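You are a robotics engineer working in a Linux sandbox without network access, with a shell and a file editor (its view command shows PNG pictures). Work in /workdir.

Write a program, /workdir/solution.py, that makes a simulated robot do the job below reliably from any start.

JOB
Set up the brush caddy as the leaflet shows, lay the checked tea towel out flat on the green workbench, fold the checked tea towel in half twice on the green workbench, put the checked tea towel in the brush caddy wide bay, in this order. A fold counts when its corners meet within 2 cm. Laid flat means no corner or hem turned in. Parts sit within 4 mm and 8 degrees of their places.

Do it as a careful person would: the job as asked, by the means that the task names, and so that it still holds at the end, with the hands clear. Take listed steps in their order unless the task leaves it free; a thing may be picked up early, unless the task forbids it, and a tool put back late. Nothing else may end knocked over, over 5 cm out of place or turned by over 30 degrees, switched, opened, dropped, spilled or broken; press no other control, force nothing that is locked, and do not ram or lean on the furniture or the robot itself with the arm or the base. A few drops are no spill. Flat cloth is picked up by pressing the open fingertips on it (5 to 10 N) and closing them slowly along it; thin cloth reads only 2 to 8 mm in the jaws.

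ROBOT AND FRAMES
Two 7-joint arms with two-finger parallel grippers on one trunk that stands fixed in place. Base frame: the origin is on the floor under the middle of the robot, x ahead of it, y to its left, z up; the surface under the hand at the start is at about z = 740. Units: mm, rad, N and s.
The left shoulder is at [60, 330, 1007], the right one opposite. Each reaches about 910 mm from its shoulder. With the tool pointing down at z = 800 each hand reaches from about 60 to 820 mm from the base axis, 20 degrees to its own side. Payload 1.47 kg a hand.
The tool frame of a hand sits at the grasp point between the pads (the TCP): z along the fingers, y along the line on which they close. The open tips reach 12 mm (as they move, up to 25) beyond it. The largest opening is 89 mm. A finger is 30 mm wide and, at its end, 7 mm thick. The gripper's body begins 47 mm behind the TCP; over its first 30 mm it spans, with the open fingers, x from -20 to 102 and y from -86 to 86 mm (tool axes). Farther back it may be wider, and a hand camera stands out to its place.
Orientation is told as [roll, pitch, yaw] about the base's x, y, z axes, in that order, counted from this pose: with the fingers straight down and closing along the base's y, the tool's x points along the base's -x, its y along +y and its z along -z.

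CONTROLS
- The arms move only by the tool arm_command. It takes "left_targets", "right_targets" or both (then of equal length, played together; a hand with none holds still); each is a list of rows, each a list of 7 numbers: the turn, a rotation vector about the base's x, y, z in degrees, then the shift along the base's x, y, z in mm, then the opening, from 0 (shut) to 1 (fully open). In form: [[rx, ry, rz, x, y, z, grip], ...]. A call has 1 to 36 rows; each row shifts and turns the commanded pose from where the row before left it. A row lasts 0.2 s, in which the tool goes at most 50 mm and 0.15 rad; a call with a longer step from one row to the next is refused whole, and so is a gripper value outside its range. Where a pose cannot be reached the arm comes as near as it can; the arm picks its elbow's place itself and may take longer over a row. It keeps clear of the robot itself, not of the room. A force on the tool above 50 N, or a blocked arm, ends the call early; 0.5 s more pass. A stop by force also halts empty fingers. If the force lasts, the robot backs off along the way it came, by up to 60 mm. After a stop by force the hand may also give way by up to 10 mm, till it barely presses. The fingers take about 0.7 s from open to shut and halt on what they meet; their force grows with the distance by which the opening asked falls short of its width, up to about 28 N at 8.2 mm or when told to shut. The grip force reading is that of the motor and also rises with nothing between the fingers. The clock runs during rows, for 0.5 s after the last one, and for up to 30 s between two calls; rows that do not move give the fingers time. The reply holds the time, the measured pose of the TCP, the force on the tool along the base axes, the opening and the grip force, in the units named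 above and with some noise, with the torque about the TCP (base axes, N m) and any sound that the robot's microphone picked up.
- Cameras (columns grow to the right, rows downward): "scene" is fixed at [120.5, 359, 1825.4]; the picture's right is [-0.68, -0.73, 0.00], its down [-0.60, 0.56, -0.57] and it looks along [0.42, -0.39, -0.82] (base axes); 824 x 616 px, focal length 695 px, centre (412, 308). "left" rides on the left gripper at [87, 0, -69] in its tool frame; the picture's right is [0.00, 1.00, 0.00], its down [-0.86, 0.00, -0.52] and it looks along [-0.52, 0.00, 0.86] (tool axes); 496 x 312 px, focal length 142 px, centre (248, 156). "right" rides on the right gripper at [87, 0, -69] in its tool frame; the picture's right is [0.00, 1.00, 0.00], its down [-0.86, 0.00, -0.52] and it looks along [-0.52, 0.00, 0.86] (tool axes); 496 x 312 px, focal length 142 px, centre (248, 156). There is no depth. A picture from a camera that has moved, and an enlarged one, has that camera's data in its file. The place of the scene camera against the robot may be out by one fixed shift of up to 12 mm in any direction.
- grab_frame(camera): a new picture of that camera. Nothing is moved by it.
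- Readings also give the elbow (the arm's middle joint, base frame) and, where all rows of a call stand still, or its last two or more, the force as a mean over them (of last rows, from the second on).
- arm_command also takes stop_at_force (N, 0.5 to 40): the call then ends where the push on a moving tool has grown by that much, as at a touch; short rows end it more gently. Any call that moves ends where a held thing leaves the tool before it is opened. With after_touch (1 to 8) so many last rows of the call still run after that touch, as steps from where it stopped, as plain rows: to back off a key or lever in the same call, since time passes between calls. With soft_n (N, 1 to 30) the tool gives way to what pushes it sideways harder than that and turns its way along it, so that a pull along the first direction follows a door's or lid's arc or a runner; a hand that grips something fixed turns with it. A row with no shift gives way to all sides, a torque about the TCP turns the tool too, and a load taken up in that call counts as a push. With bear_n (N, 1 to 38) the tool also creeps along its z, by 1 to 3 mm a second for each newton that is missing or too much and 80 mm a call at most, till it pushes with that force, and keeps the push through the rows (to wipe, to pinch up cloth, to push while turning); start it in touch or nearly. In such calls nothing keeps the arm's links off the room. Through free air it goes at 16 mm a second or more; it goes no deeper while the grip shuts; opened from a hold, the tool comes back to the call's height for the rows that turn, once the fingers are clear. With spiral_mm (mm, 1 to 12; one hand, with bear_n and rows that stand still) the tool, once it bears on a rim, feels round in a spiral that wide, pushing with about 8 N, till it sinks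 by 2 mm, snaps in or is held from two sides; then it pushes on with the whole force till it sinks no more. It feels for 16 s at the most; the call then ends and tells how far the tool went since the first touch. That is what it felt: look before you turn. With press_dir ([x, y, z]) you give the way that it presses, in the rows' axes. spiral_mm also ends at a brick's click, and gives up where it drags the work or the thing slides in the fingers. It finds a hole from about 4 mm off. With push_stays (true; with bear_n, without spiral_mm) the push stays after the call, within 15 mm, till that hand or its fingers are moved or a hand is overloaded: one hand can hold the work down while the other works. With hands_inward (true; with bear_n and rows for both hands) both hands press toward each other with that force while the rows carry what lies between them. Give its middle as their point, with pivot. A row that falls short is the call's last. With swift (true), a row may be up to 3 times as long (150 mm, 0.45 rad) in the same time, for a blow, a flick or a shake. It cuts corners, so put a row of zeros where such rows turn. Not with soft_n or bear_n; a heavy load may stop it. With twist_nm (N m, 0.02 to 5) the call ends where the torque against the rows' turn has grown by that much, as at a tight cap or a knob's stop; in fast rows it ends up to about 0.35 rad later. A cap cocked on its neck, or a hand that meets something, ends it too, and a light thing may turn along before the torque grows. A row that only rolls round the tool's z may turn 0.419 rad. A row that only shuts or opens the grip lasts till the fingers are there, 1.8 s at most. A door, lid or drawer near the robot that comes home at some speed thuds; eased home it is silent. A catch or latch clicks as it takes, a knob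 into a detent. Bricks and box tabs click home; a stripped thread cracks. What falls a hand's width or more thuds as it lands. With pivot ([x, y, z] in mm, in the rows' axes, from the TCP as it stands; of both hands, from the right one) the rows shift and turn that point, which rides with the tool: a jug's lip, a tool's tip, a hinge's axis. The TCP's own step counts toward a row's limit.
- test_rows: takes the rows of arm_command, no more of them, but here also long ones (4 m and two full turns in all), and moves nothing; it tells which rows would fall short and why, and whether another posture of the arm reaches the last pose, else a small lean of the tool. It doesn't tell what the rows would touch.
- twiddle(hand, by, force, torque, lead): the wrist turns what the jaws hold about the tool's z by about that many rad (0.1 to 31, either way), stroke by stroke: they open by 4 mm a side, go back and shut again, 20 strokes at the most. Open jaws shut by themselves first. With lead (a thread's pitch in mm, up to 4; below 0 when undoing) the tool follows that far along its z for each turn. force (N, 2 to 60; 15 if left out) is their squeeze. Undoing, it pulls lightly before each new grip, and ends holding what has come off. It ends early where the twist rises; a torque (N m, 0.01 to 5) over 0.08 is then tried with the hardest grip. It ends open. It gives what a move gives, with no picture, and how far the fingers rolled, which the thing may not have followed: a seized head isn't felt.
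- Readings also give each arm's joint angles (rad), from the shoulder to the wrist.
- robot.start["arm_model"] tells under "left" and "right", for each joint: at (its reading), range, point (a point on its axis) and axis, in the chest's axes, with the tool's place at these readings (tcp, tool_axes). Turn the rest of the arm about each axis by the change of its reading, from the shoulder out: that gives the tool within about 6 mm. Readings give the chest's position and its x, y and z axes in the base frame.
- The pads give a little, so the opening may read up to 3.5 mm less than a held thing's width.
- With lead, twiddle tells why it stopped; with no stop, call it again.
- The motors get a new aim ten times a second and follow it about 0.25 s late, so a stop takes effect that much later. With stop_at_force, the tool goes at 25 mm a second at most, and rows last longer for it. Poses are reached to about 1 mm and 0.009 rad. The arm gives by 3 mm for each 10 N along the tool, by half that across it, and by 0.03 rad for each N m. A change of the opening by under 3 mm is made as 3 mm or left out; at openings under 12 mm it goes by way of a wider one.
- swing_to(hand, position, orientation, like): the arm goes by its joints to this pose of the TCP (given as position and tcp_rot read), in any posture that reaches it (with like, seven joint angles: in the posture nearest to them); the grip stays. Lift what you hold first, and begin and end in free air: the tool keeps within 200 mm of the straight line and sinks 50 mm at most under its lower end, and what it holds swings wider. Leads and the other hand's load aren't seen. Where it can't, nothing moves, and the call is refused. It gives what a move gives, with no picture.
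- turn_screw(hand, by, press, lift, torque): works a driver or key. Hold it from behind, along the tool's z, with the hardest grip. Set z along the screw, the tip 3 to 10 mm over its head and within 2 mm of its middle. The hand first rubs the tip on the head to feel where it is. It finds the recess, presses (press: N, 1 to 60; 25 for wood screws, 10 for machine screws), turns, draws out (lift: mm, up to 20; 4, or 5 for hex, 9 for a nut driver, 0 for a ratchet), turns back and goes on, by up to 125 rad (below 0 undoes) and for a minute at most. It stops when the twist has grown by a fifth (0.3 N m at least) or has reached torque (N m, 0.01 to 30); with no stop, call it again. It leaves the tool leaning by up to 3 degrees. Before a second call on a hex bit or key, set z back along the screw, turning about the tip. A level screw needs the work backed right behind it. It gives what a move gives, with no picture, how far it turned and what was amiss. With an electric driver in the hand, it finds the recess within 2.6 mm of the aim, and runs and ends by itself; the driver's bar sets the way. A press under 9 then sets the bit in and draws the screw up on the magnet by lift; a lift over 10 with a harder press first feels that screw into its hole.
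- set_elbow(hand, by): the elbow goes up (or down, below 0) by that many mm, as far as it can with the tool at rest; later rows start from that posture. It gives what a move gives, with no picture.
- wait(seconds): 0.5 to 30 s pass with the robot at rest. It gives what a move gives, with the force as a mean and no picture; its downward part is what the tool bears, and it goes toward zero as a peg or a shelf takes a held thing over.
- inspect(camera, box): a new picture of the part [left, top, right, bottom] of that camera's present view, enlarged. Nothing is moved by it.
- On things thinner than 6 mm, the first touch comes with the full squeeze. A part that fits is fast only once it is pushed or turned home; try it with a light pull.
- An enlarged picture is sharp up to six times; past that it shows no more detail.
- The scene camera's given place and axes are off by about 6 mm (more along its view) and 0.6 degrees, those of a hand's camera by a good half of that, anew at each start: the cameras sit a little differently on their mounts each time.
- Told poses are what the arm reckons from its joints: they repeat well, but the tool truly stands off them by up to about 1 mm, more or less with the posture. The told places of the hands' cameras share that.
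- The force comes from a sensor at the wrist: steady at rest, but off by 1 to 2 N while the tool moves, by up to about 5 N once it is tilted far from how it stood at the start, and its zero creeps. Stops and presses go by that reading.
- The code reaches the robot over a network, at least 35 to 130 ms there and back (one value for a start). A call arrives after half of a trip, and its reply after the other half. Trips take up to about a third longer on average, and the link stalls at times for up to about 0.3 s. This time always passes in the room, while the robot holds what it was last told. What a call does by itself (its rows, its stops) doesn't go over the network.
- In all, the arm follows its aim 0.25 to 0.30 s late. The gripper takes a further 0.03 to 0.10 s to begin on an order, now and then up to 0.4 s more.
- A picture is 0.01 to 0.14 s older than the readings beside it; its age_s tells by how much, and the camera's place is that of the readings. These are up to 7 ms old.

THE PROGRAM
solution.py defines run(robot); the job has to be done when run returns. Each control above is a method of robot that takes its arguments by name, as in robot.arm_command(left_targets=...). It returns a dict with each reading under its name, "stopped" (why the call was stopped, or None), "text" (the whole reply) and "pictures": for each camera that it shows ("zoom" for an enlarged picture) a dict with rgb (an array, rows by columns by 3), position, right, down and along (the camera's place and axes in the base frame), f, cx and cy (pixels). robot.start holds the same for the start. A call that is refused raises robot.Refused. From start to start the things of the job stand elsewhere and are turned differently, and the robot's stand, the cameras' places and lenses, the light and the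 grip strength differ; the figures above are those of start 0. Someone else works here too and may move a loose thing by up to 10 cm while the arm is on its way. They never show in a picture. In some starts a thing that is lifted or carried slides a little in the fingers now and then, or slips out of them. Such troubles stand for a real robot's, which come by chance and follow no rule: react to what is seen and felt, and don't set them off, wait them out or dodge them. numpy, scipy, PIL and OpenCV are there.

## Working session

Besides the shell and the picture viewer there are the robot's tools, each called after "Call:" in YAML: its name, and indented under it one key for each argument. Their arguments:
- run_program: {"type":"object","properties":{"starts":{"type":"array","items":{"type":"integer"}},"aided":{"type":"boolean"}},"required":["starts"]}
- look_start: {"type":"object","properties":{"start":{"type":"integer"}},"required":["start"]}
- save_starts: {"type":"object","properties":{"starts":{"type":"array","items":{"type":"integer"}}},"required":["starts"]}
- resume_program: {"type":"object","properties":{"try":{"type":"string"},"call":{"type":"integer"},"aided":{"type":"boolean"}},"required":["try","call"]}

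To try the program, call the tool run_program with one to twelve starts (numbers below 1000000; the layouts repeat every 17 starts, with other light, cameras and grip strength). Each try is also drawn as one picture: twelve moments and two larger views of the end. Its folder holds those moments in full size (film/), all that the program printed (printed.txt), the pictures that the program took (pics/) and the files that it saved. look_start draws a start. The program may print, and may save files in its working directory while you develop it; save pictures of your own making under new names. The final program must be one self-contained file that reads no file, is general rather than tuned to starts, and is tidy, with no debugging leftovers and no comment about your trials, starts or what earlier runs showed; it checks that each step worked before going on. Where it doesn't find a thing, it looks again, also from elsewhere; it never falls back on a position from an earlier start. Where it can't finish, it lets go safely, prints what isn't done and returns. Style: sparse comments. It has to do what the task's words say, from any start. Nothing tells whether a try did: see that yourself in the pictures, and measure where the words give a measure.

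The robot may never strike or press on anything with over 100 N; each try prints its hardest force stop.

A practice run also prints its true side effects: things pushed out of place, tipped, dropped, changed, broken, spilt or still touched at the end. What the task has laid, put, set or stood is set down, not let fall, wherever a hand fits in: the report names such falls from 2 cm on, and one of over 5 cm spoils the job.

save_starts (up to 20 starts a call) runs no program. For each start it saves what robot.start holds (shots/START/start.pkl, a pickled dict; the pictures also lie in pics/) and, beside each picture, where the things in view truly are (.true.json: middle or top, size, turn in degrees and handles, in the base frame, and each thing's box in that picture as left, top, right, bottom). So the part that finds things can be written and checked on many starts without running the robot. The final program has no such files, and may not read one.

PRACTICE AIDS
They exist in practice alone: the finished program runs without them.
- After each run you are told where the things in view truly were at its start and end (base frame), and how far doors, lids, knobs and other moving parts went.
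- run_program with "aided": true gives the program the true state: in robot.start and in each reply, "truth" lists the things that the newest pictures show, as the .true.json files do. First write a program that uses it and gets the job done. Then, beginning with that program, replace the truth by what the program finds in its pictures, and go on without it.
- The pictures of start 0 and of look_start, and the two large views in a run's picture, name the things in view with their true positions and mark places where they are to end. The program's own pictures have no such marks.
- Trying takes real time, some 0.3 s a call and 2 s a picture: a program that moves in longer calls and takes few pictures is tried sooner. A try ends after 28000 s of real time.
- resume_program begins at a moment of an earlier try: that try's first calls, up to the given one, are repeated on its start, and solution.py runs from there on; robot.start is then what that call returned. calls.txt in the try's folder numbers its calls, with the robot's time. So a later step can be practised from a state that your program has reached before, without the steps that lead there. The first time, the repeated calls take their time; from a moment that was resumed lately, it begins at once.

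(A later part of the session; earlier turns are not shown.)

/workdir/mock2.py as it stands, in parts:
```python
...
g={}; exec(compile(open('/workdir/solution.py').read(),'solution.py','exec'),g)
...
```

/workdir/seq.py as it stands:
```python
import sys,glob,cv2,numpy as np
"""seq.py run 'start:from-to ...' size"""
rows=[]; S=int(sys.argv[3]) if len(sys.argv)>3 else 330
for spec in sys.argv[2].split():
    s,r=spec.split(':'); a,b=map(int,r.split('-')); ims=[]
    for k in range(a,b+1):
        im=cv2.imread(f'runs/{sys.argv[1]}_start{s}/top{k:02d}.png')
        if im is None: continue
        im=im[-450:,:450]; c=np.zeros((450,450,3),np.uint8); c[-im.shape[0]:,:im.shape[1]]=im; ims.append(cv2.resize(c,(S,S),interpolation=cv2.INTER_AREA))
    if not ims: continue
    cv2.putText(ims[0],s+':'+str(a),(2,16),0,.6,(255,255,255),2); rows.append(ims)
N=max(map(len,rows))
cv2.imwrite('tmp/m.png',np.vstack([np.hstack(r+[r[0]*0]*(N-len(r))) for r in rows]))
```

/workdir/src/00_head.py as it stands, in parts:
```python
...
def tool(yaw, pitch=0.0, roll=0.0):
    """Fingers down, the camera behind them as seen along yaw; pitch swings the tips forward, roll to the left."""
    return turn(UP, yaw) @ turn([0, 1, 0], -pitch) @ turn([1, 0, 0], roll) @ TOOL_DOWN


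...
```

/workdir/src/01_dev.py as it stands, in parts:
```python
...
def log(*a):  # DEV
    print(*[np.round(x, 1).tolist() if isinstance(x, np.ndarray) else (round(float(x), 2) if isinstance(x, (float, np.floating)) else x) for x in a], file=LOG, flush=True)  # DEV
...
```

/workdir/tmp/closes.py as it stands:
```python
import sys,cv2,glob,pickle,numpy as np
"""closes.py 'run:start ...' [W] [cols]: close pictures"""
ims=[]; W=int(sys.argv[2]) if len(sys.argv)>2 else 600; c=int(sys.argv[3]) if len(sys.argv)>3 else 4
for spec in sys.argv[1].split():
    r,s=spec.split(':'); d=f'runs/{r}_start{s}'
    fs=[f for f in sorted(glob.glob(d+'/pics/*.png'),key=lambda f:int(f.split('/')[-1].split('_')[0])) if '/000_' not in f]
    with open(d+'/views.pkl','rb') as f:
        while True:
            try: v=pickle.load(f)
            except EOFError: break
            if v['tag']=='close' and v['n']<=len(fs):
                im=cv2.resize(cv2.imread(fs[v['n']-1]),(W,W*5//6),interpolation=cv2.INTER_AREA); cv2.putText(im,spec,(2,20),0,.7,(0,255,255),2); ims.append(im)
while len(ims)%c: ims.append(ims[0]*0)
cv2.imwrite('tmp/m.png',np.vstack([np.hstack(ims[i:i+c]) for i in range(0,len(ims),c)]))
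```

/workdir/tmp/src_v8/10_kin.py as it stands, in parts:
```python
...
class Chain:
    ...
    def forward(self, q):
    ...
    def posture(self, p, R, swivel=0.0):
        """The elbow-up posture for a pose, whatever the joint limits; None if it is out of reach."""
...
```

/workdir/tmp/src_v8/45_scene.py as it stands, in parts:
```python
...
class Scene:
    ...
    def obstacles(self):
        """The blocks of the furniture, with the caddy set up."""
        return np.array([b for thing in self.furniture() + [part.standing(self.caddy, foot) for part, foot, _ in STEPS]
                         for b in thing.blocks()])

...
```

```bash
cd /workdir; cat src/10_kin.py; sed -n 1,75p src/50_grasp.py; grep -h -o 'the [a-z]* [a-z ]* leant on something, up to [0-9]* N' runs/08[78]*/log.txt | sort | uniq -c; grep -h '^PINCH left' runs/088*/log.txt | awk '{print int($7)}' | sort -n | uniq -c | tr '\n' ' '; grep -h 'RUB left' runs/088*/log.txt | sed 's/.*\[//; s/\]//' | tr ',' '\n' | sort -n | uniq -c | tr '\n' ' '
```

```text
# ---------------------------------------------------------------- kinematics

JOINT_ROOM = np.array([0.2, 0.2, 0.2, 0.62, 0.3, 0.2, 0.2])


class Chain:
    """Forward and inverse kinematics of one arm, in the base frame."""

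    def __init__(self, start, side):
        model = start["arm_model"][side]
        axes, origin = np.array(start["chest axes"]).T, np.array(start["chest position"])
        self.zero = np.array(model["at"])
        self.low, self.high = np.array(model["range"]).T
        self.points = np.array(model["point"]) @ axes.T + origin
        self.axes = np.array([unit(a) for a in model["axis"]]) @ axes.T
        self.tcp = axes @ np.array(model["tcp"]) + origin
        self.frame = axes @ np.array(model["tool_axes"]).T
        self.shoulder = self.points[0]
        self.sign = np.sign(self.axes[0][2])

    def forward(self, q):
        R, t = np.eye(3), np.zeros(3)
        points, axes = np.zeros((7, 3)), np.zeros((7, 3))
        for i in range(7):
            points[i], axes[i] = R @ self.points[i] + t, R @ self.axes[i]
            step = cv2.Rodrigues(axes[i] * (q[i] - self.zero[i]))[0]
            R, t = step @ R, step @ (t - points[i]) + points[i]
        return R @ self.tcp + t, R @ self.frame, points, axes

    def track(self, q, p, R, rounds=40, swivel=0.0):
        """Joint angles near q for a pose, with the elbow kept up; None if it is out of reach."""
        q = np.array(q, float)
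        for n in range(rounds):
            now, frame, points, axes = self.forward(q)
            error = np.r_[(p - now) / 300, cv2.Rodrigues(R @ frame.T)[0].ravel()]
            if n > 2 and norm(error) < 0.003:
                return q
            J = np.vstack([np.cross(axes, now - points).T / 300, axes.T])
            inverse = J.T @ np.linalg.inv(J @ J.T + 1e-3 * np.eye(6))
            step = inverse @ error
            if n < 6:
                step -= (np.eye(7) - inverse @ J)[:, 2] * 0.4 * (q[2] - swivel)
            q += step * min(1.0, 0.4 / max(np.abs(step).max(), 1e-9))
        return None

    def posture(self, p, R, swivel=0.0):
        """The elbow-up posture for a pose, whatever the joint limits; None if it is out of reach."""
        q = np.array([self.sign * np.radians(heading(p - self.shoulder)), 0.0, 0, 1.7, 0, 1.2, 0])
        q[6] -= self.sign * np.radians(wrap(split_pose(R)[1] - split_pose(self.forward(q)[1])[1]))
        q = self.track(q, p, R, 60, swivel)
        if q is not None:
            q[[4, 6]] = wrap(q[[4, 6]], 2 * np.pi)
        return q

    def solve(self, p, R, swivel=0.0):
        """The same, but only if it leaves every joint some room."""
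        q = self.posture(np.asarray(p, float), R, swivel)
        if q is None or np.any(q < self.low + JOINT_ROOM) or np.any(q > self.high - np.minimum(JOINT_ROOM, 0.3)):
            return None
        return q


# ---------------------------------------------------------------- planning grasps

SPARE = 12.0
HOVER = 48.0


def gripper_parts(opening):
    """Points on the two fingers, on the body and wrist, and on the camera, in the tool frame."""
    half = opening / 2
    profile = np.vstack([[(half, TIP), (half + 7, TIP), (half + 7, 14), (half + 13, 12), (half + 13, 0)],
                         np.linspace((half + 13, -18), (52 + 0.43 * opening, -40 - 0.26 * opening), 6)])
    fingers = [np.array([(x, side * y, z) for x in (-15, -5, 5, 15) for y, z in profile]) for side in (-1, 1)]
    across = np.linspace(-53, 53, 10)
    body = np.vstack([grid(np.linspace(-28, 28, 6), across, -47), grid([-31, 31], across, -59),
                      grid([-38, 38], across, np.arange(-71, -140, -13)), *[circle(50, z, 20) for z in range(-150, -250, -16)]])
    camera = np.vstack([grid(np.linspace(38, 102, 7), np.linspace(-25, 25, 5), -55), grid(102, [-25, -12, 0, 12, 25], [-70, -85])])
    return *fingers, body, camera


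def gripper(opening):
    return np.vstack(gripper_parts(opening))


def close_view(hand, points, margin=25.0):
    """An enlarged picture that holds the points, less what the gripper itself hides."""
    *fingers, body, _ = gripper_parts(hand.opening)
    own = [finger[finger[:, 2] > -35] for finger in fingers] + [body[body[:, 2] > -60]]
    return zoom(hand, points, margin).without([hand.p + part @ hand.R.T for part in own])


def clearance(points, blocks):
    """The least distance between a set of points and the blocks."""
    offset = points[..., None, :2] - blocks[:, :2]
    ahead = offset[..., 0] * blocks[:, 4] + offset[..., 1] * blocks[:, 5]
    along = np.abs(ahead) - blocks[:, 2]
    across = np.abs(offset[..., 1] * blocks[:, 4] - offset[..., 0] * blocks[:, 5]) - blocks[:, 3]
    flat = np.hypot(np.maximum(along, 0), np.maximum(across, 0)) + np.minimum(np.maximum(along, across), 0) - blocks[:, 6]
    over = (points[..., None, 2] - blocks[:, 7] - ahead * blocks[:, 8]) / np.hypot(1, blocks[:, 8])
    gaps = np.where((flat > 0) & (over > 0), np.hypot(flat, over), np.maximum(flat, over))
    return gaps.min((-1, -2), initial=100)


def posed(points, poses):
    return np.array([p + points @ R.T for p, R in poses])


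def carry(hand, goal, blocks, load=np.zeros((0, 3))):
    """Up, across and down to a pose, as low as the things on the way allow."""
    points, best = np.vstack([gripper(hand.opening if len(load) else hand.grip), load]), None
    foot = load[np.argmin(load @ hand.R[2])] if len(load) else np.zeros(3)
    for z in np.arange(BENCH + 110, BENCH + 330, 20):
        tops = [(p, R) if p[2] >= z else hand.leaning(at(p, z), R, at(p, z) + R @ foot) for p, R in ((hand.p, hand.R), goal)]
        across = hand.path(*tops, speed=15, spin=5)[len(hand.path(tops[0], speed=15, spin=5)) - 1:]
        gap = clearance(posed(points, across), blocks[blocks[:, 7] > z - 190]).min()
        if best is None or gap > best[0] + 1:
            best = gap, tops
        if gap > 14:
            break
    log("CARRY", z, best[0])  # DEV
    if norm(best[1][0][0] - hand.p) > 2:
        hand.move(best[1][0])
    hand.travel(*best[1][1])
    hand.move(goal, speed=30)


def stances(thing, hold, blocks, picking=False):
    """The poses with which the open gripper can have a hold on a thing, each with a cost, the roomiest first."""
    poses = [(thing.centre + frame @ hold[1], frame @ hold[2]) for frame in thing.frames()]
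    points = posed(gripper(thing.width + SPARE), poses)
    near = np.linalg.norm(blocks[:, :2] - thing.centre[:2], axis=1) < 260 + blocks[:, 2:4].max(1)
    gaps = clearance(points, blocks[near & (blocks[:, 7] > max(thing.floor + 1, points[..., 2].min() - 11))])
    eyes = posed(CAMERA[None], poses) + HOVER * UP
    sights = clearance(eyes + (thing.centre + (thing.centre[2] - thing.floor) / 2 * UP - eyes) * np.linspace(0.2, 0.9, 12)[:, None],
                       blocks[near]) if picking else np.full(len(poses), 100)
    found = [(max(0, 11 - gap) ** 2 / 8 + 4 * (sight < 3), pose)
      1 the left forearm leant on something, up to 27 N
      1 the left forearm leant on something, up to 5 N
     27 0       1 2       4 3       1 5       1 6       1 9       1 11       1 12       3 18       3 21       8 30     576  0      15 0       1  2     169  3       6 3       1  5     105  6       8 6      13  8       1 8      76  9       5 9       2  11      33  12       4 12      14  14       9 14       1  15       1 15       1 17       6  18       2 18       1  21       1 21 
```

```bash
cd /workdir; grep -h -B3 'leant on something' runs/08[78]*/log.txt | cut -c1-150; grep -l 'leant on something' runs/08[78]*/log.txt; cat > tmp/m5.py <<'EOF'
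h=T.left; B=S.obstacles(); tool=g['tool']
print('caddy',S.caddy.xy,S.caddy.yaw)
for p,R in (([521.9,-250.4,807.7],tool(132,-45)),([521.9,-250.4,766],tool(132,-30)),([521.9,-250.4,766],tool(132,-21)),([550,-280,766],tool(90,-24)),([400,-260,766],tool(90,-30)),([400,-260,766],tool(90,0))):
    q=h.chain.posture(np.array(p),R)
    if q is None: print('no'); continue
    J=h.chain.forward(q)[2]; print(J[3:].round().tolist(), g['clearance'](np.linspace(J[3],J[5],12),B).round(), g['clearance'](p+g['gripper'](0)@R.T,B).round())
EOF
python3 mock2.py 70 tmp/m5.py
```

```text
CARRY 850.0 80.01
   . 1123.9 rt1735 l 9 [520.1, -248.1, 866.6] y132 l45 j3 -0.1 F [-0.4, 0.6, 2.4] g 0.0 22.0  
   . 1124.7 rt1737 l 1 [520.9, -248.3, 866.6] y132 l45 j3 -0.1 F [-0.6, 0.5, 2.7] g 0.0 21.7  
   . 1125.9 rt1739 l 2 [521.9, -250.4, 807.7] y132 l45 j3 -0.1 F [-0.2, 0.4, 2.7] g 0.0 21.3  the left forearm leant on something, up to 27 N | stops 
TROUBLE the hand did not get to the towel
   . 1127.3 rt1741 l 2 [521.7, -250.4, 807.7] y132 l45 j3 -0.1 F [-0.3, 0.4, 2.5] g 36.0 0.1  the left forearm leant on something, up to 5 N | stops s
runs/088_start70/log.txt
caddy [330.26561509  22.26611443] 265.25061976834195
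[[204.0, 122.0, 1164.0], [382.0, -70.0, 930.0], [382.0, -70.0, 930.0], [451.0, -171.0, 914.0]] 38.0 53.0
[[221.0, 120.0, 1143.0], [403.0, -104.0, 942.0], [403.0, -104.0, 942.0], [472.0, -195.0, 896.0]] 64.0 43.0
[[227.0, 117.0, 1132.0], [420.0, -127.0, 969.0], [420.0, -127.0, 969.0], [486.0, -210.0, 906.0]] 100.0 46.0
[[261.0, 116.0, 1057.0], [488.0, -138.0, 973.0], [488.0, -138.0, 973.0], [549.0, -219.0, 903.0]] 100.0 47.0
[[206.0, 137.0, 1181.0], [331.0, -110.0, 964.0], [331.0, -110.0, 964.0], [400.0, -185.0, 896.0]] 86.0 47.0
[[196.0, 94.0, 1127.0], [362.0, -194.0, 1013.0], [362.0, -194.0, 1013.0], [400.0, -260.0, 916.0]] 100.0 83.0
```

```bash
cd /workdir; cat > tmp/f2.py <<'EOF'
import sys,glob,re,ast,numpy as np
for d in sorted(sum([glob.glob(f'/workdir/runs/{r}_*') for r in sys.argv[1].split()],[])):
    P=[]
    for l in open(d+'/log.txt'):
        if l.startswith('TOWEL'): C=np.array(ast.literal_eval(l[6:l.index(']]')+2]),float)
        if l.startswith('MARK fold2'): P=[]; C0=C
        if l.startswith('PINCH'): P.append(l.split()[1][0]+' '+' '.join(l.split()[-2:]))
        if l.startswith('SPY quarters'): Q=np.array(ast.literal_eval(l[l.index('[['):l.index(']]')+2]),float); J=l.split()[-2:]
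        if l.startswith('SAY fold2') or l.startswith('SAY stowed'):
            o=sorted(range(4),key=lambda k:(round(C0[k,0]/150),C0[k,2]))
            print(d.split('/')[-1],l.split()[1],' '.join('%d:%s'%(k,(C[k]-[*C.mean(0)[:2],740]).round().astype(int).tolist()) for k in o), *([P,J,'hang',(Q[o]-Q.mean(0)).round().astype(int).tolist()] if 'fold2' in l else []))
EOF
python3 tmp/f2.py 088; python3 tmp/closes.py "088:68 088:69 088:71 088:73 088:74 088:78 088:79 088:83" 420 4
```

```text
088_start68 fold2 3:[4, -8, 1] 2:[12, -16, 6] 0:[-19, 18, 4] 1:[2, 4, 1] ['l 5.5 4.3', 'r 8.8 14.1'] ['3.3', '3.3'] hang [[-5, -13, 4], [-10, -27, 17], [4, 29, -20], [11, 11, -2]]
088_start69 fold2 0:[-7, 2, 4] 3:[7, -2, 8] 1:[-2, 4, 3] 2:[2, -4, 4] ['l 4.8 2.5', 'r 5.2 4.4'] ['1.9', '4.8'] hang [[2, -1, -6], [-4, -3, 10], [0, 8, -4], [2, -3, 0]]
088_start69 stowed 0:[-4, 2, 13] 3:[7, -1, 15] 1:[-2, 5, 11] 2:[-2, -5, 11]
088_start71 fold2 0:[-2, -3, 3] 1:[2, -1, 5] 3:[-7, 10, 1] 2:[7, -5, 1] ['l 3.5 25.8', 'r 7.5 3.4'] ['3.2', '4.1'] hang [[-5, -7, 2], [-6, -3, 4], [8, 16, -10], [3, -6, 3]]
088_start71 stowed 0:[-5, -4, 14] 1:[5, 1, 16] 3:[-7, 4, 9] 2:[7, 0, 9]
088_start73 fold2 0:[-4, 0, 7] 1:[4, -3, 7] 3:[-4, 4, 5] 2:[4, -2, 1] ['l 2.1 28.1', 'r 6.1 9.2'] ['2.1', '4.8'] hang [[-10, 1, -4], [-9, -3, 7], [2, 5, -3], [17, -4, 1]]
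088_start73 stowed 0:[-4, 3, 17] 1:[8, 0, 16] 3:[-2, 3, 15] 2:[0, -7, 9]
088_start74 fold2 0:[-6, 6, 5] 1:[8, 2, 6] 3:[-5, -2, 3] 2:[2, -6, 3] ['l 5.5 3.4', 'r 8.1 11.0'] ['1.9', '7.0'] hang [[-3, 4, -6], [-6, 4, 12], [5, 0, -6], [4, -8, 0]]
088_start74 stowed 0:[-4, 5, 13] 1:[6, 4, 14] 3:[-4, -1, 11] 2:[1, -7, 11]
088_start78 fold2 0:[-60, 113, 10] 1:[19, -70, 20] 3:[49, 37, 2] 2:[-9, -79, 2] ['l 5.6 4.8', 'r 9.9 24.9'] ['1.6', '9.9'] hang [[-46, 24, -10], [-29, -36, 23], [75, 54, -9], [1, -44, -4]]
088_start79 fold2 1:[-7, 8, 7] 0:[-3, 2, 8] 2:[4, -6, 2] 3:[5, -4, 1] ['l 8.1 5.2', 'r 4.0 27.8'] ['3.2', '4.0'] hang [[-7, 5, -4], [-15, 3, 1], [7, -7, 0], [14, -2, 4]]
088_start79 stowed 1:[-8, 8, 16] 0:[10, 0, 15] 2:[-6, -5, 11] 3:[4, -2, 9]
088_start83 fold2 0:[-6, -2, 12] 3:[8, 5, 27] 1:[-4, -1, 10] 2:[2, -3, 1] ['l 5.6 2.9', 'r 2.4 23.9', 'r 5.2 16.9'] ['2.8', '4.3'] hang [[-2, -4, -9], [-28, 10, 14], [6, 0, -8], [23, -7, 4]]
088_start83 stowed 0:[-6, -1, 19] 3:[9, 13, 36] 1:[-4, 0, 17] 2:[2, -11, 9]
```

View /workdir/tmp/m.png

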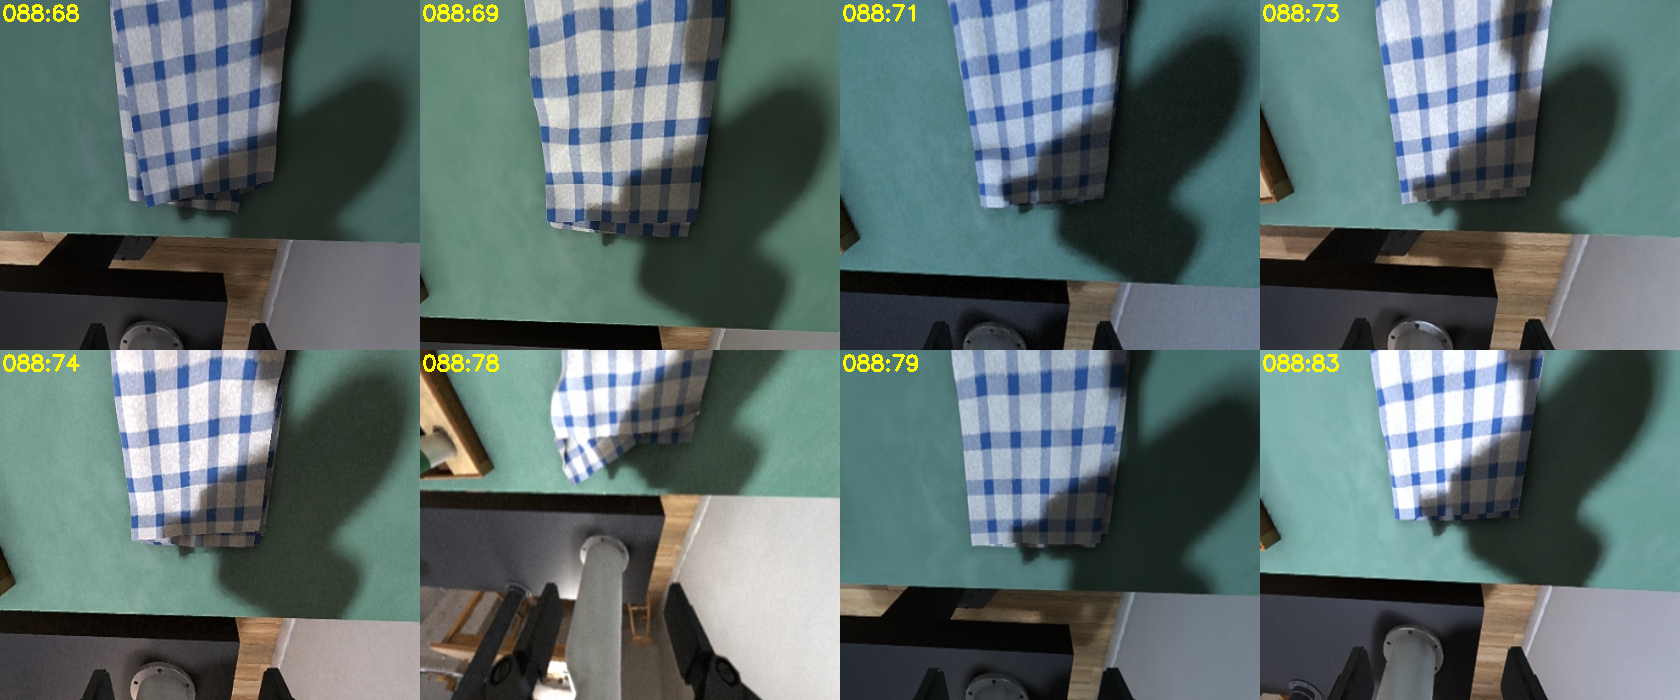

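```bash
cd /workdir; for s in 68 78 71; do awk '/MARK fold2/{print last; f=1} /^TOWEL/{last=$0} f&&/SAY fold2/{exit} f' runs/088_start$s/log.txt | grep -v -E 'DUET|CARRY' | cut -c1-135 | head -20; echo; done
```

```text
TOWEL [[600, -472, 741], [596, -474, 745], [284, -470, 745], [285, -467, 741]] 0.5 752.0 [6.0, 312.0, 5.0, 315.0]
MARK fold2
   . 1077.7 rt1686 r 14 [441.8, -454.3, 866.1] y88 l10 j3 1.5 F [-0.2, -1.7, 0.5] g 42.9 0.1  
   . 1078.8 rt1686 r 0 [441.6, -453.8, 865.8] y88 l10 j3 1.4 F [-0.1, -0.7, -0.4] g 42.9 0.0 {'elbow': [-1.787, -0.185, 1.381, 2.377, 0
   . 1079.6 rt1687 r 1 [440.2, -454.2, 865.9] y88 l10 j3 1.4 F [0.1, -0.3, -0.5] g 42.9 0.0  
   . 1081.8 rt1688 r 0 [440.8, -454.7, 865.7] y88 l10 j3 0.2 F [0.1, -0.9, 0.0] g 42.9 0.1 {'swing': [-0.572, -0.038, 0.18, 2.393, 0.23
   . 1085.1 rt1690 l 10 [444.1, -339.2, 866.8] y88 l30 j3 0.3 F [-0.7, 0.7, 1.2] g 42.5 0.2  
   . 1085.9 rt1691 l 1 [444.2, -340.2, 865.9] y89 l30 j3 0.2 F [-0.5, 0.7, 1.4] g 42.5 0.1  
   . 1087.7 rt1692 l 2 [444.0, -339.9, 786.3] y88 l30 j3 0.3 F [-0.6, 0.5, 1.1] g 42.5 0.2  
   . 1089.3 rt1694 l 1 [443.6, -340.3, 770.3] y88 l30 j3 0.3 F [-0.5, 0.9, 1.7] g 42.5 0.0 {'stop_at_force': 2.5} stopped in row 1 (lef
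   . 1092.4 rt1701 l 8 [444.4, -342.9, 771.0] y88 l30 j3 0.3 F [-1.9, 1.2, 10.9] g 14.3 1.5 {'bear_n': 11, 'press_dir': [0, 0, -1]} 
   . 1099.3 rt1722 l 5 [444.2, -341.0, 770.7] y88 l30 j3 0.3 F [-0.2, -0.4, 5.3] g 5.5 4.3  
PINCH left [443.8, -352.8, 750.4] 88.09 30.08 5.5 4.3
   . 1100.6 rt1726 l 1 [444.0, -340.1, 774.2] y88 l30 j3 0.3 F [-0.6, 0.6, 1.0] g 3.3 27.8  
   . 1101.4 rt1727 r 1 [440.7, -444.3, 865.7] y88 l10 j3 0.2 F [0.0, -0.6, -0.6] g 42.9 0.1  
   . 1102.1 rt1729 r 1 [440.8, -444.5, 865.8] y88 l10 j3 0.2 F [-0.1, -0.5, -0.6] g 42.9 0.1  
   . 1103.1 rt1731 r 2 [440.9, -443.6, 786.9] y88 l10 j3 0.2 F [0.2, -0.6, -0.4] g 42.9 0.0  
   . 1104.8 rt1735 r 1 [440.4, -443.4, 767.5] y88 l10 j3 0.2 F [0.0, -0.7, 1.3] g 42.9 0.2 {'stop_at_force': 2.5} stopped in row 1 (rig
   . 1107.2 rt1743 r 8 [443.7, -444.6, 768.4] y88 l10 j3 0.2 F [0.2, 0.6, 11.0] g 14.3 2.2 {'bear_n': 11, 'press_dir': [0, 0, -1]} 
   . 1114.1 rt1759 r 5 [440.6, -443.4, 768.8] y89 l10 j3 0.2 F [0.5, -0.2, 2.6] g 8.8 14.1  

TOWEL [[260, -463, 749], [277, -460, 762], [577, -475, 749], [574, -472, 747]] 0.52 762.0 [22.0, 301.0, 5.0, 314.0]
MARK fold2
   . 1198.6 rt1932 r 14 [416.2, -458.2, 865.2] y88 l10 j3 0.9 F [-1.3, 0.5, -0.1] g 42.8 0.0  
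   . 1199.5 rt1932 r 0 [416.2, -458.7, 865.4] y88 l10 j3 0.9 F [-1.2, 0.2, -0.1] g 42.8 0.0 {'elbow': [-1.344, -0.166, 0.909, 2.454, 0.
   . 1200.4 rt1933 r 1 [416.8, -457.3, 866.6] y88 l10 j3 0.9 F [-1.2, 0.1, -0.3] g 42.8 0.1  
   . 1202.1 rt1934 r 0 [416.7, -457.4, 866.4] y89 l10 j3 0.2 F [-1.2, 0.0, -0.2] g 42.8 0.0 {'swing': [-0.6, -0.105, 0.178, 2.461, 0.23
   . 1205.8 rt1936 l 10 [419.1, -344.1, 866.5] y89 l30 j3 0.3 F [-0.3, 1.3, 0.6] g 43.1 0.0  
   . 1206.6 rt1937 l 1 [420.6, -343.3, 866.7] y88 l30 j3 0.3 F [-0.2, 1.4, 0.8] g 43.1 0.1  
   . 1207.8 rt1938 l 2 [419.2, -343.2, 785.5] y88 l30 j3 0.3 F [-0.2, 1.5, 0.8] g 43.1 0.0  
   . 1209.3 rt1940 l 1 [419.6, -343.7, 770.3] y88 l30 j3 0.3 F [-0.2, 1.5, 1.5] g 43.1 0.1 {'stop_at_force': 2.5} stopped in row 1 (lef
   . 1212.8 rt1948 l 8 [418.8, -346.3, 771.1] y88 l31 j3 0.3 F [-3.1, 2.2, 11.0] g 14.3 1.5 {'bear_n': 11, 'press_dir': [0, 0, -1]} 
   . 1219.4 rt1961 l 5 [418.8, -344.8, 770.9] y88 l30 j3 0.3 F [-0.9, 0.0, 5.0] g 5.6 4.8  
PINCH left [418.5, -356.6, 750.6] 88.35 30.2 5.6 4.8
   . 1220.8 rt1964 l 1 [419.8, -342.8, 776.5] y88 l30 j3 0.3 F [-0.6, 1.1, 2.6] g 1.9 27.8  
   . 1221.6 rt1966 r 1 [416.5, -446.9, 866.2] y89 l10 j3 0.2 F [-1.0, 0.3, -0.2] g 42.8 0.0  
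   . 1222.4 rt1968 r 1 [417.3, -447.2, 865.1] y89 l10 j3 0.2 F [-1.2, 0.1, -0.1] g 42.8 0.0  
   . 1223.4 rt1970 r 2 [416.3, -446.4, 786.3] y88 l10 j3 0.2 F [-1.2, 0.2, -0.4] g 42.8 0.0  
   . 1225.2 rt1975 r 1 [416.9, -446.6, 769.0] y88 l10 j3 0.2 F [-1.6, 0.2, 1.5] g 42.8 0.1 {'stop_at_force': 2.5} stopped in row 1 (rig
   . 1228.4 rt1987 r 8 [419.1, -447.4, 769.7] y88 l10 j3 0.2 F [-1.6, 0.4, 12.1] g 14.3 2.5 {'bear_n': 11, 'press_dir': [0, 0, -1]} 
   . 1230.9 rt1996 r 5 [416.5, -446.7, 770.4] y88 l10 j3 0.2 F [-1.0, 0.3, 0.7] g 9.9 24.9  

TOWEL [[279, -468, 741], [281, -469, 743], [598, -477, 748], [596, -475, 746]] 0.5 748.0 [3.0, 317.0, 3.0, 317.0]
MARK fold2
   . 675.1 rt969 r 14 [441.0, -458.0, 866.3] y89 l10 j3 1.3 F [0.2, -0.2, 0.5] g 42.9 0.1  
   . 676.0 rt969 r 0 [440.6, -458.4, 865.9] y89 l10 j3 1.3 F [0.0, -0.2, 0.1] g 42.9 0.1 {'elbow': [-1.763, -0.136, 1.347, 2.374, 0.387
   . 676.8 rt970 r 1 [440.8, -457.5, 866.1] y89 l10 j3 1.4 F [0.0, -0.1, -0.1] g 42.9 0.1  
   . 679.0 rt972 r 0 [441.1, -457.7, 865.5] y89 l10 j3 0.2 F [0.2, 0.0, 0.0] g 42.9 0.0 {'swing': [-0.614, -0.031, 0.216, 2.384, 0.229,
   . 681.9 rt974 l 10 [442.5, -343.7, 866.2] y89 l30 j3 0.2 F [-0.1, -0.4, -0.2] g 42.9 0.1  
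   . 683.5 rt975 l 1 [443.2, -343.4, 866.1] y89 l30 j3 0.2 F [-0.1, -0.1, -0.4] g 42.9 0.1  
   . 684.6 rt976 l 2 [442.6, -343.3, 786.6] y89 l30 j3 0.2 F [-0.4, -0.8, -0.3] g 42.9 0.0  
   . 686.3 rt979 l 1 [442.9, -343.8, 770.2] y89 l30 j3 0.2 F [-0.2, -0.6, 0.5] g 42.9 0.3 {'stop_at_force': 2.5} stopped in row 1 (left
   . 689.5 rt988 l 8 [445.2, -346.9, 771.1] y89 l31 j3 0.3 F [-0.6, 0.2, 11.5] g 15.1 0.8 {'bear_n': 11, 'press_dir': [0, 0, -1]} 
   . 691.5 rt994 l 5 [443.7, -344.9, 770.7] y89 l30 j3 0.3 F [0.0, -0.5, 4.7] g 3.5 25.8  
PINCH left [443.5, -356.7, 750.4] 89.21 30.19 3.5 25.8
   . 692.3 rt997 l 1 [442.1, -343.3, 772.9] y89 l30 j3 0.2 F [0.3, -0.5, 0.1] g 3.2 25.8  
   . 693.2 rt999 r 1 [441.2, -447.6, 866.1] y89 l10 j3 0.2 F [0.0, -0.4, -0.2] g 42.9 0.0  
   . 694.0 rt1002 r 1 [440.1, -446.4, 866.0] y89 l10 j3 0.2 F [0.2, 0.1, -0.3] g 42.9 0.1  
   . 695.0 rt1005 r 2 [441.0, -447.3, 786.6] y89 l10 j3 0.2 F [0.1, 0.0, 0.1] g 42.9 0.1  
   . 696.6 rt1009 r 1 [441.4, -447.7, 768.8] y89 l10 j3 0.2 F [-0.1, 0.1, 1.3] g 42.9 0.6 {'stop_at_force': 2.5} stopped in row 1 (righ
   . 699.0 rt1017 r 8 [442.0, -448.7, 769.6] y89 l10 j3 0.2 F [-2.3, 0.1, 11.3] g 15.9 2.5 {'bear_n': 11, 'press_dir': [0, 0, -1]} 
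   . 706.0 rt1041 r 5 [440.6, -447.1, 770.6] y89 l10 j3 0.2 F [0.0, 0.3, 0.8] g 7.5 3.4  
```

```bash
cd /workdir; python3 seq.py 088 "68:4-9 68:10-15 68:16-21 78:17-22" 300
```

```text
[ WARN:0@0.149] global loadsave.cpp:275 findDecoder imread_('runs/088_start78/top21.png'): can't open/read file: check file path/integrity
[ WARN:0@0.149] global loadsave.cpp:275 findDecoder imread_('runs/088_start78/top22.png'): can't open/read file: check file path/integrity
```

View /workdir/tmp/m.png

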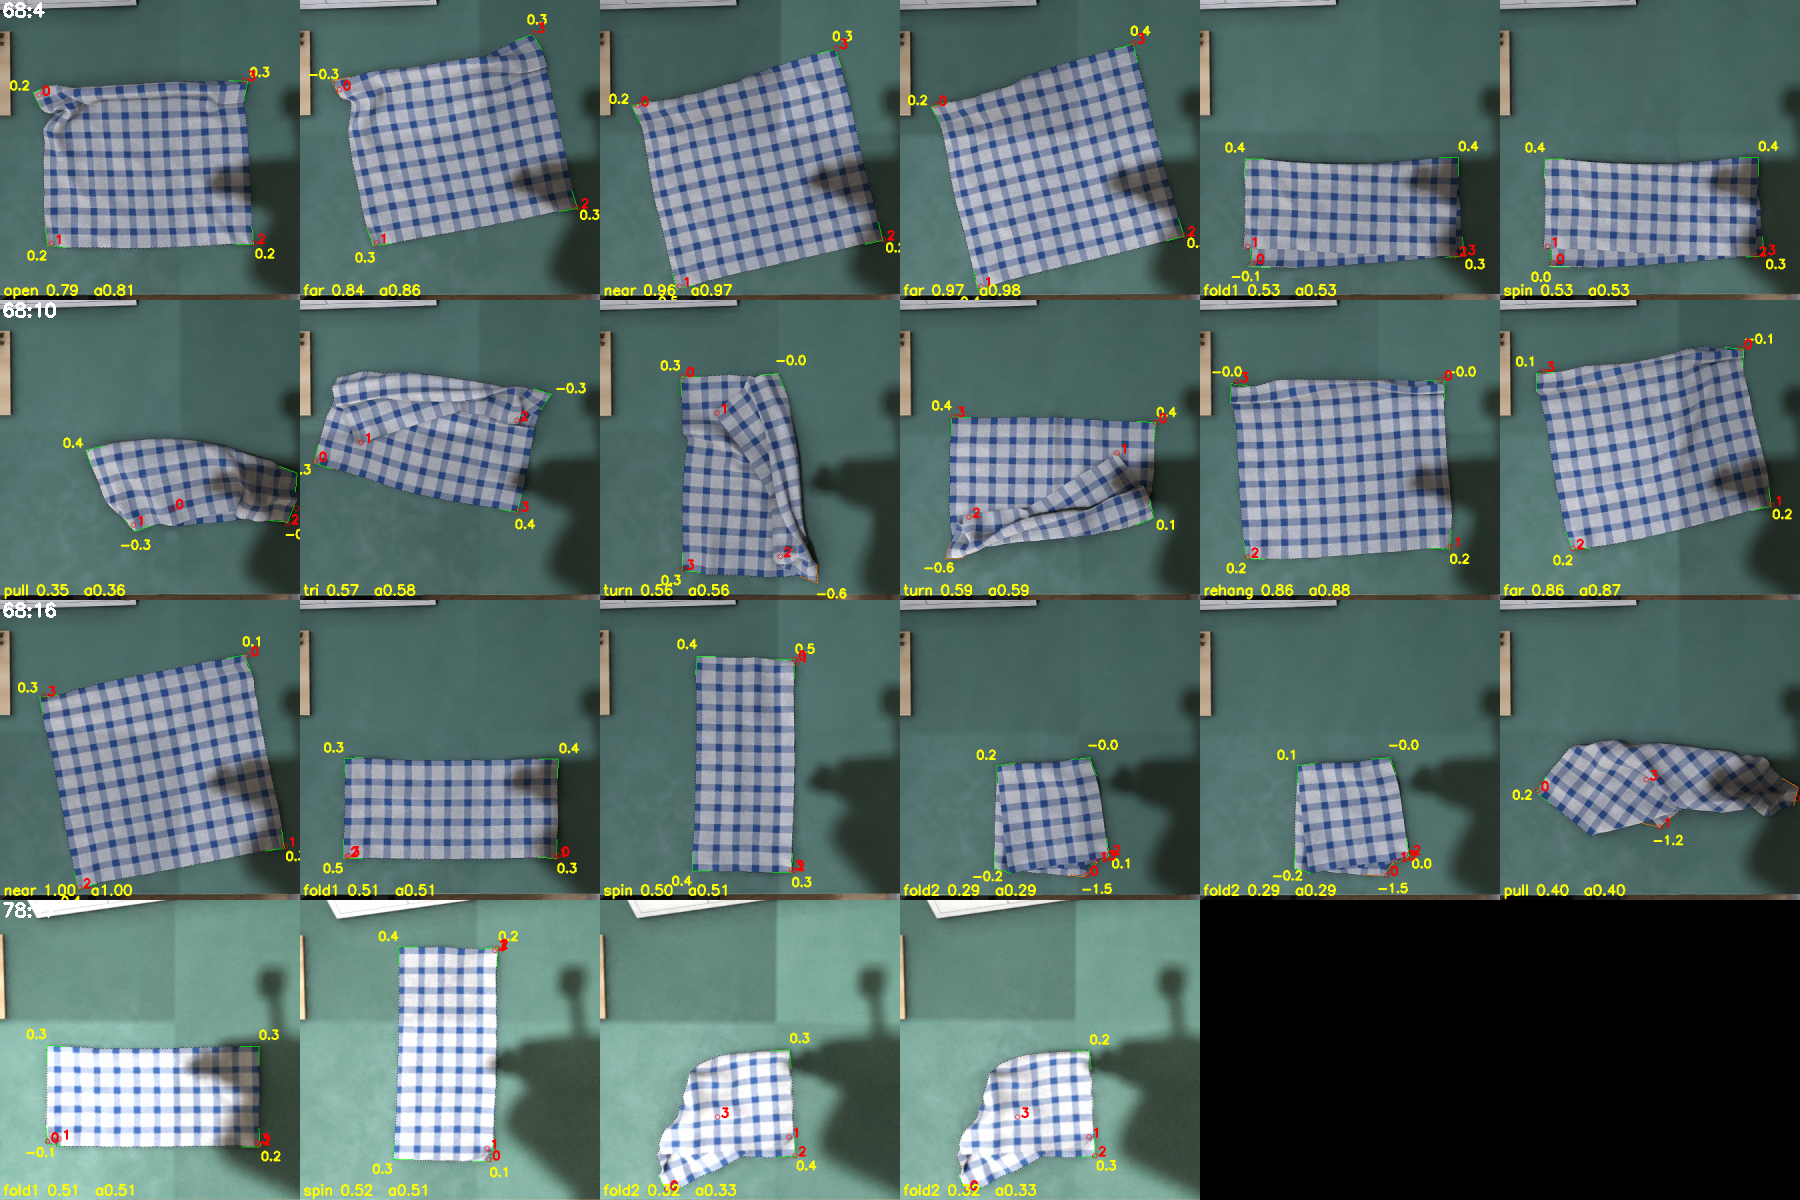

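```bash
cd /workdir; awk '/MARK far/{f=1} /MARK fold1/{exit} f' runs/088_start68/log.txt | grep -E 'SMOOTH|bear_n|MARK|FOUR|SITE' | cut -c1-150; grep -h SITE runs/088*/log.txt | tr '\n' ' '; python3 seq.py 088 "81:5-10 81:17-22 79:5-10 73:4-8" 300
```

```text
MARK far
SMOOTH True [551.5, -229.0] [620.0, -225.3] 0.21
SMOOTH True [566.6, -551.1] [620.0, -547.4] 0.26
   . 603.8 rt775 r 15 [612.3, -540.7, 764.2] y-132 l0 j3 0.0 F [-0.9, 0.2, 2.4] g 48.0 1.0 {'bear_n': 4, 'press_dir': [0, 0, -1]} 
FOUR 0.86 [2.7, 2.7, 1.3, 2.2] far
MARK near
SMOOTH False [320.9, -288.6] [261.9, -296.0] 0.3
SMOOTH False [377.2, -595.6] [330.0, -605.9] 0.26
   . 625.2 rt813 r 16 [335.1, -597.3, 763.5] y148 l0 j3 -0.1 F [-0.1, 1.0, 4.2] g 48.4 1.1 {'bear_n': 4, 'press_dir': [0, 0, -1]} 
   . 625.2 rt813 l 16 [270.7, -302.2, 764.5] y58 l0 j3 0.4 F [0.8, 0.0, 3.6] g 48.0 0.8 {'bear_n': 4, 'press_dir': [0, 0, -1]} 
FOUR 0.97 [1.0, 0.9, 0.4, 1.0] near
MARK far
SMOOTH True [530.7, -227.3] [559.4, -219.9] 0.16
SMOOTH True [615.1, -532.3] [620.0, -526.5] 0.33
   . 644.1 rt834 r 11 [610.5, -521.3, 763.3] y-121 l0 j3 -0.0 F [-0.4, -0.3, 0.4] g 48.0 0.3 {'bear_n': 4, 'press_dir': [0, 0, -1]} 
FOUR 0.98 [0.9, 0.9, 0.3, 0.7] far
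SITE [285.0, -245.0] 676.09 SITE [285.0, -245.0] 679.63 SITE [264.7, -245.0] 624.69 SITE [285.0, -245.0] 654.65 SITE [285.0, -245.0] 699.72 SITE [282.4, -245.0] 642.38 SITE [263.2, -245.0] 623.2 SITE [285.0, -245.0] 705.17 SITE [325.0, -245.0] 734.25 SITE [325.0, -245.0] 737.63 SITE [262.0, -245.0] 618.12 SITE [285.0, -245.0] 663.52 
```

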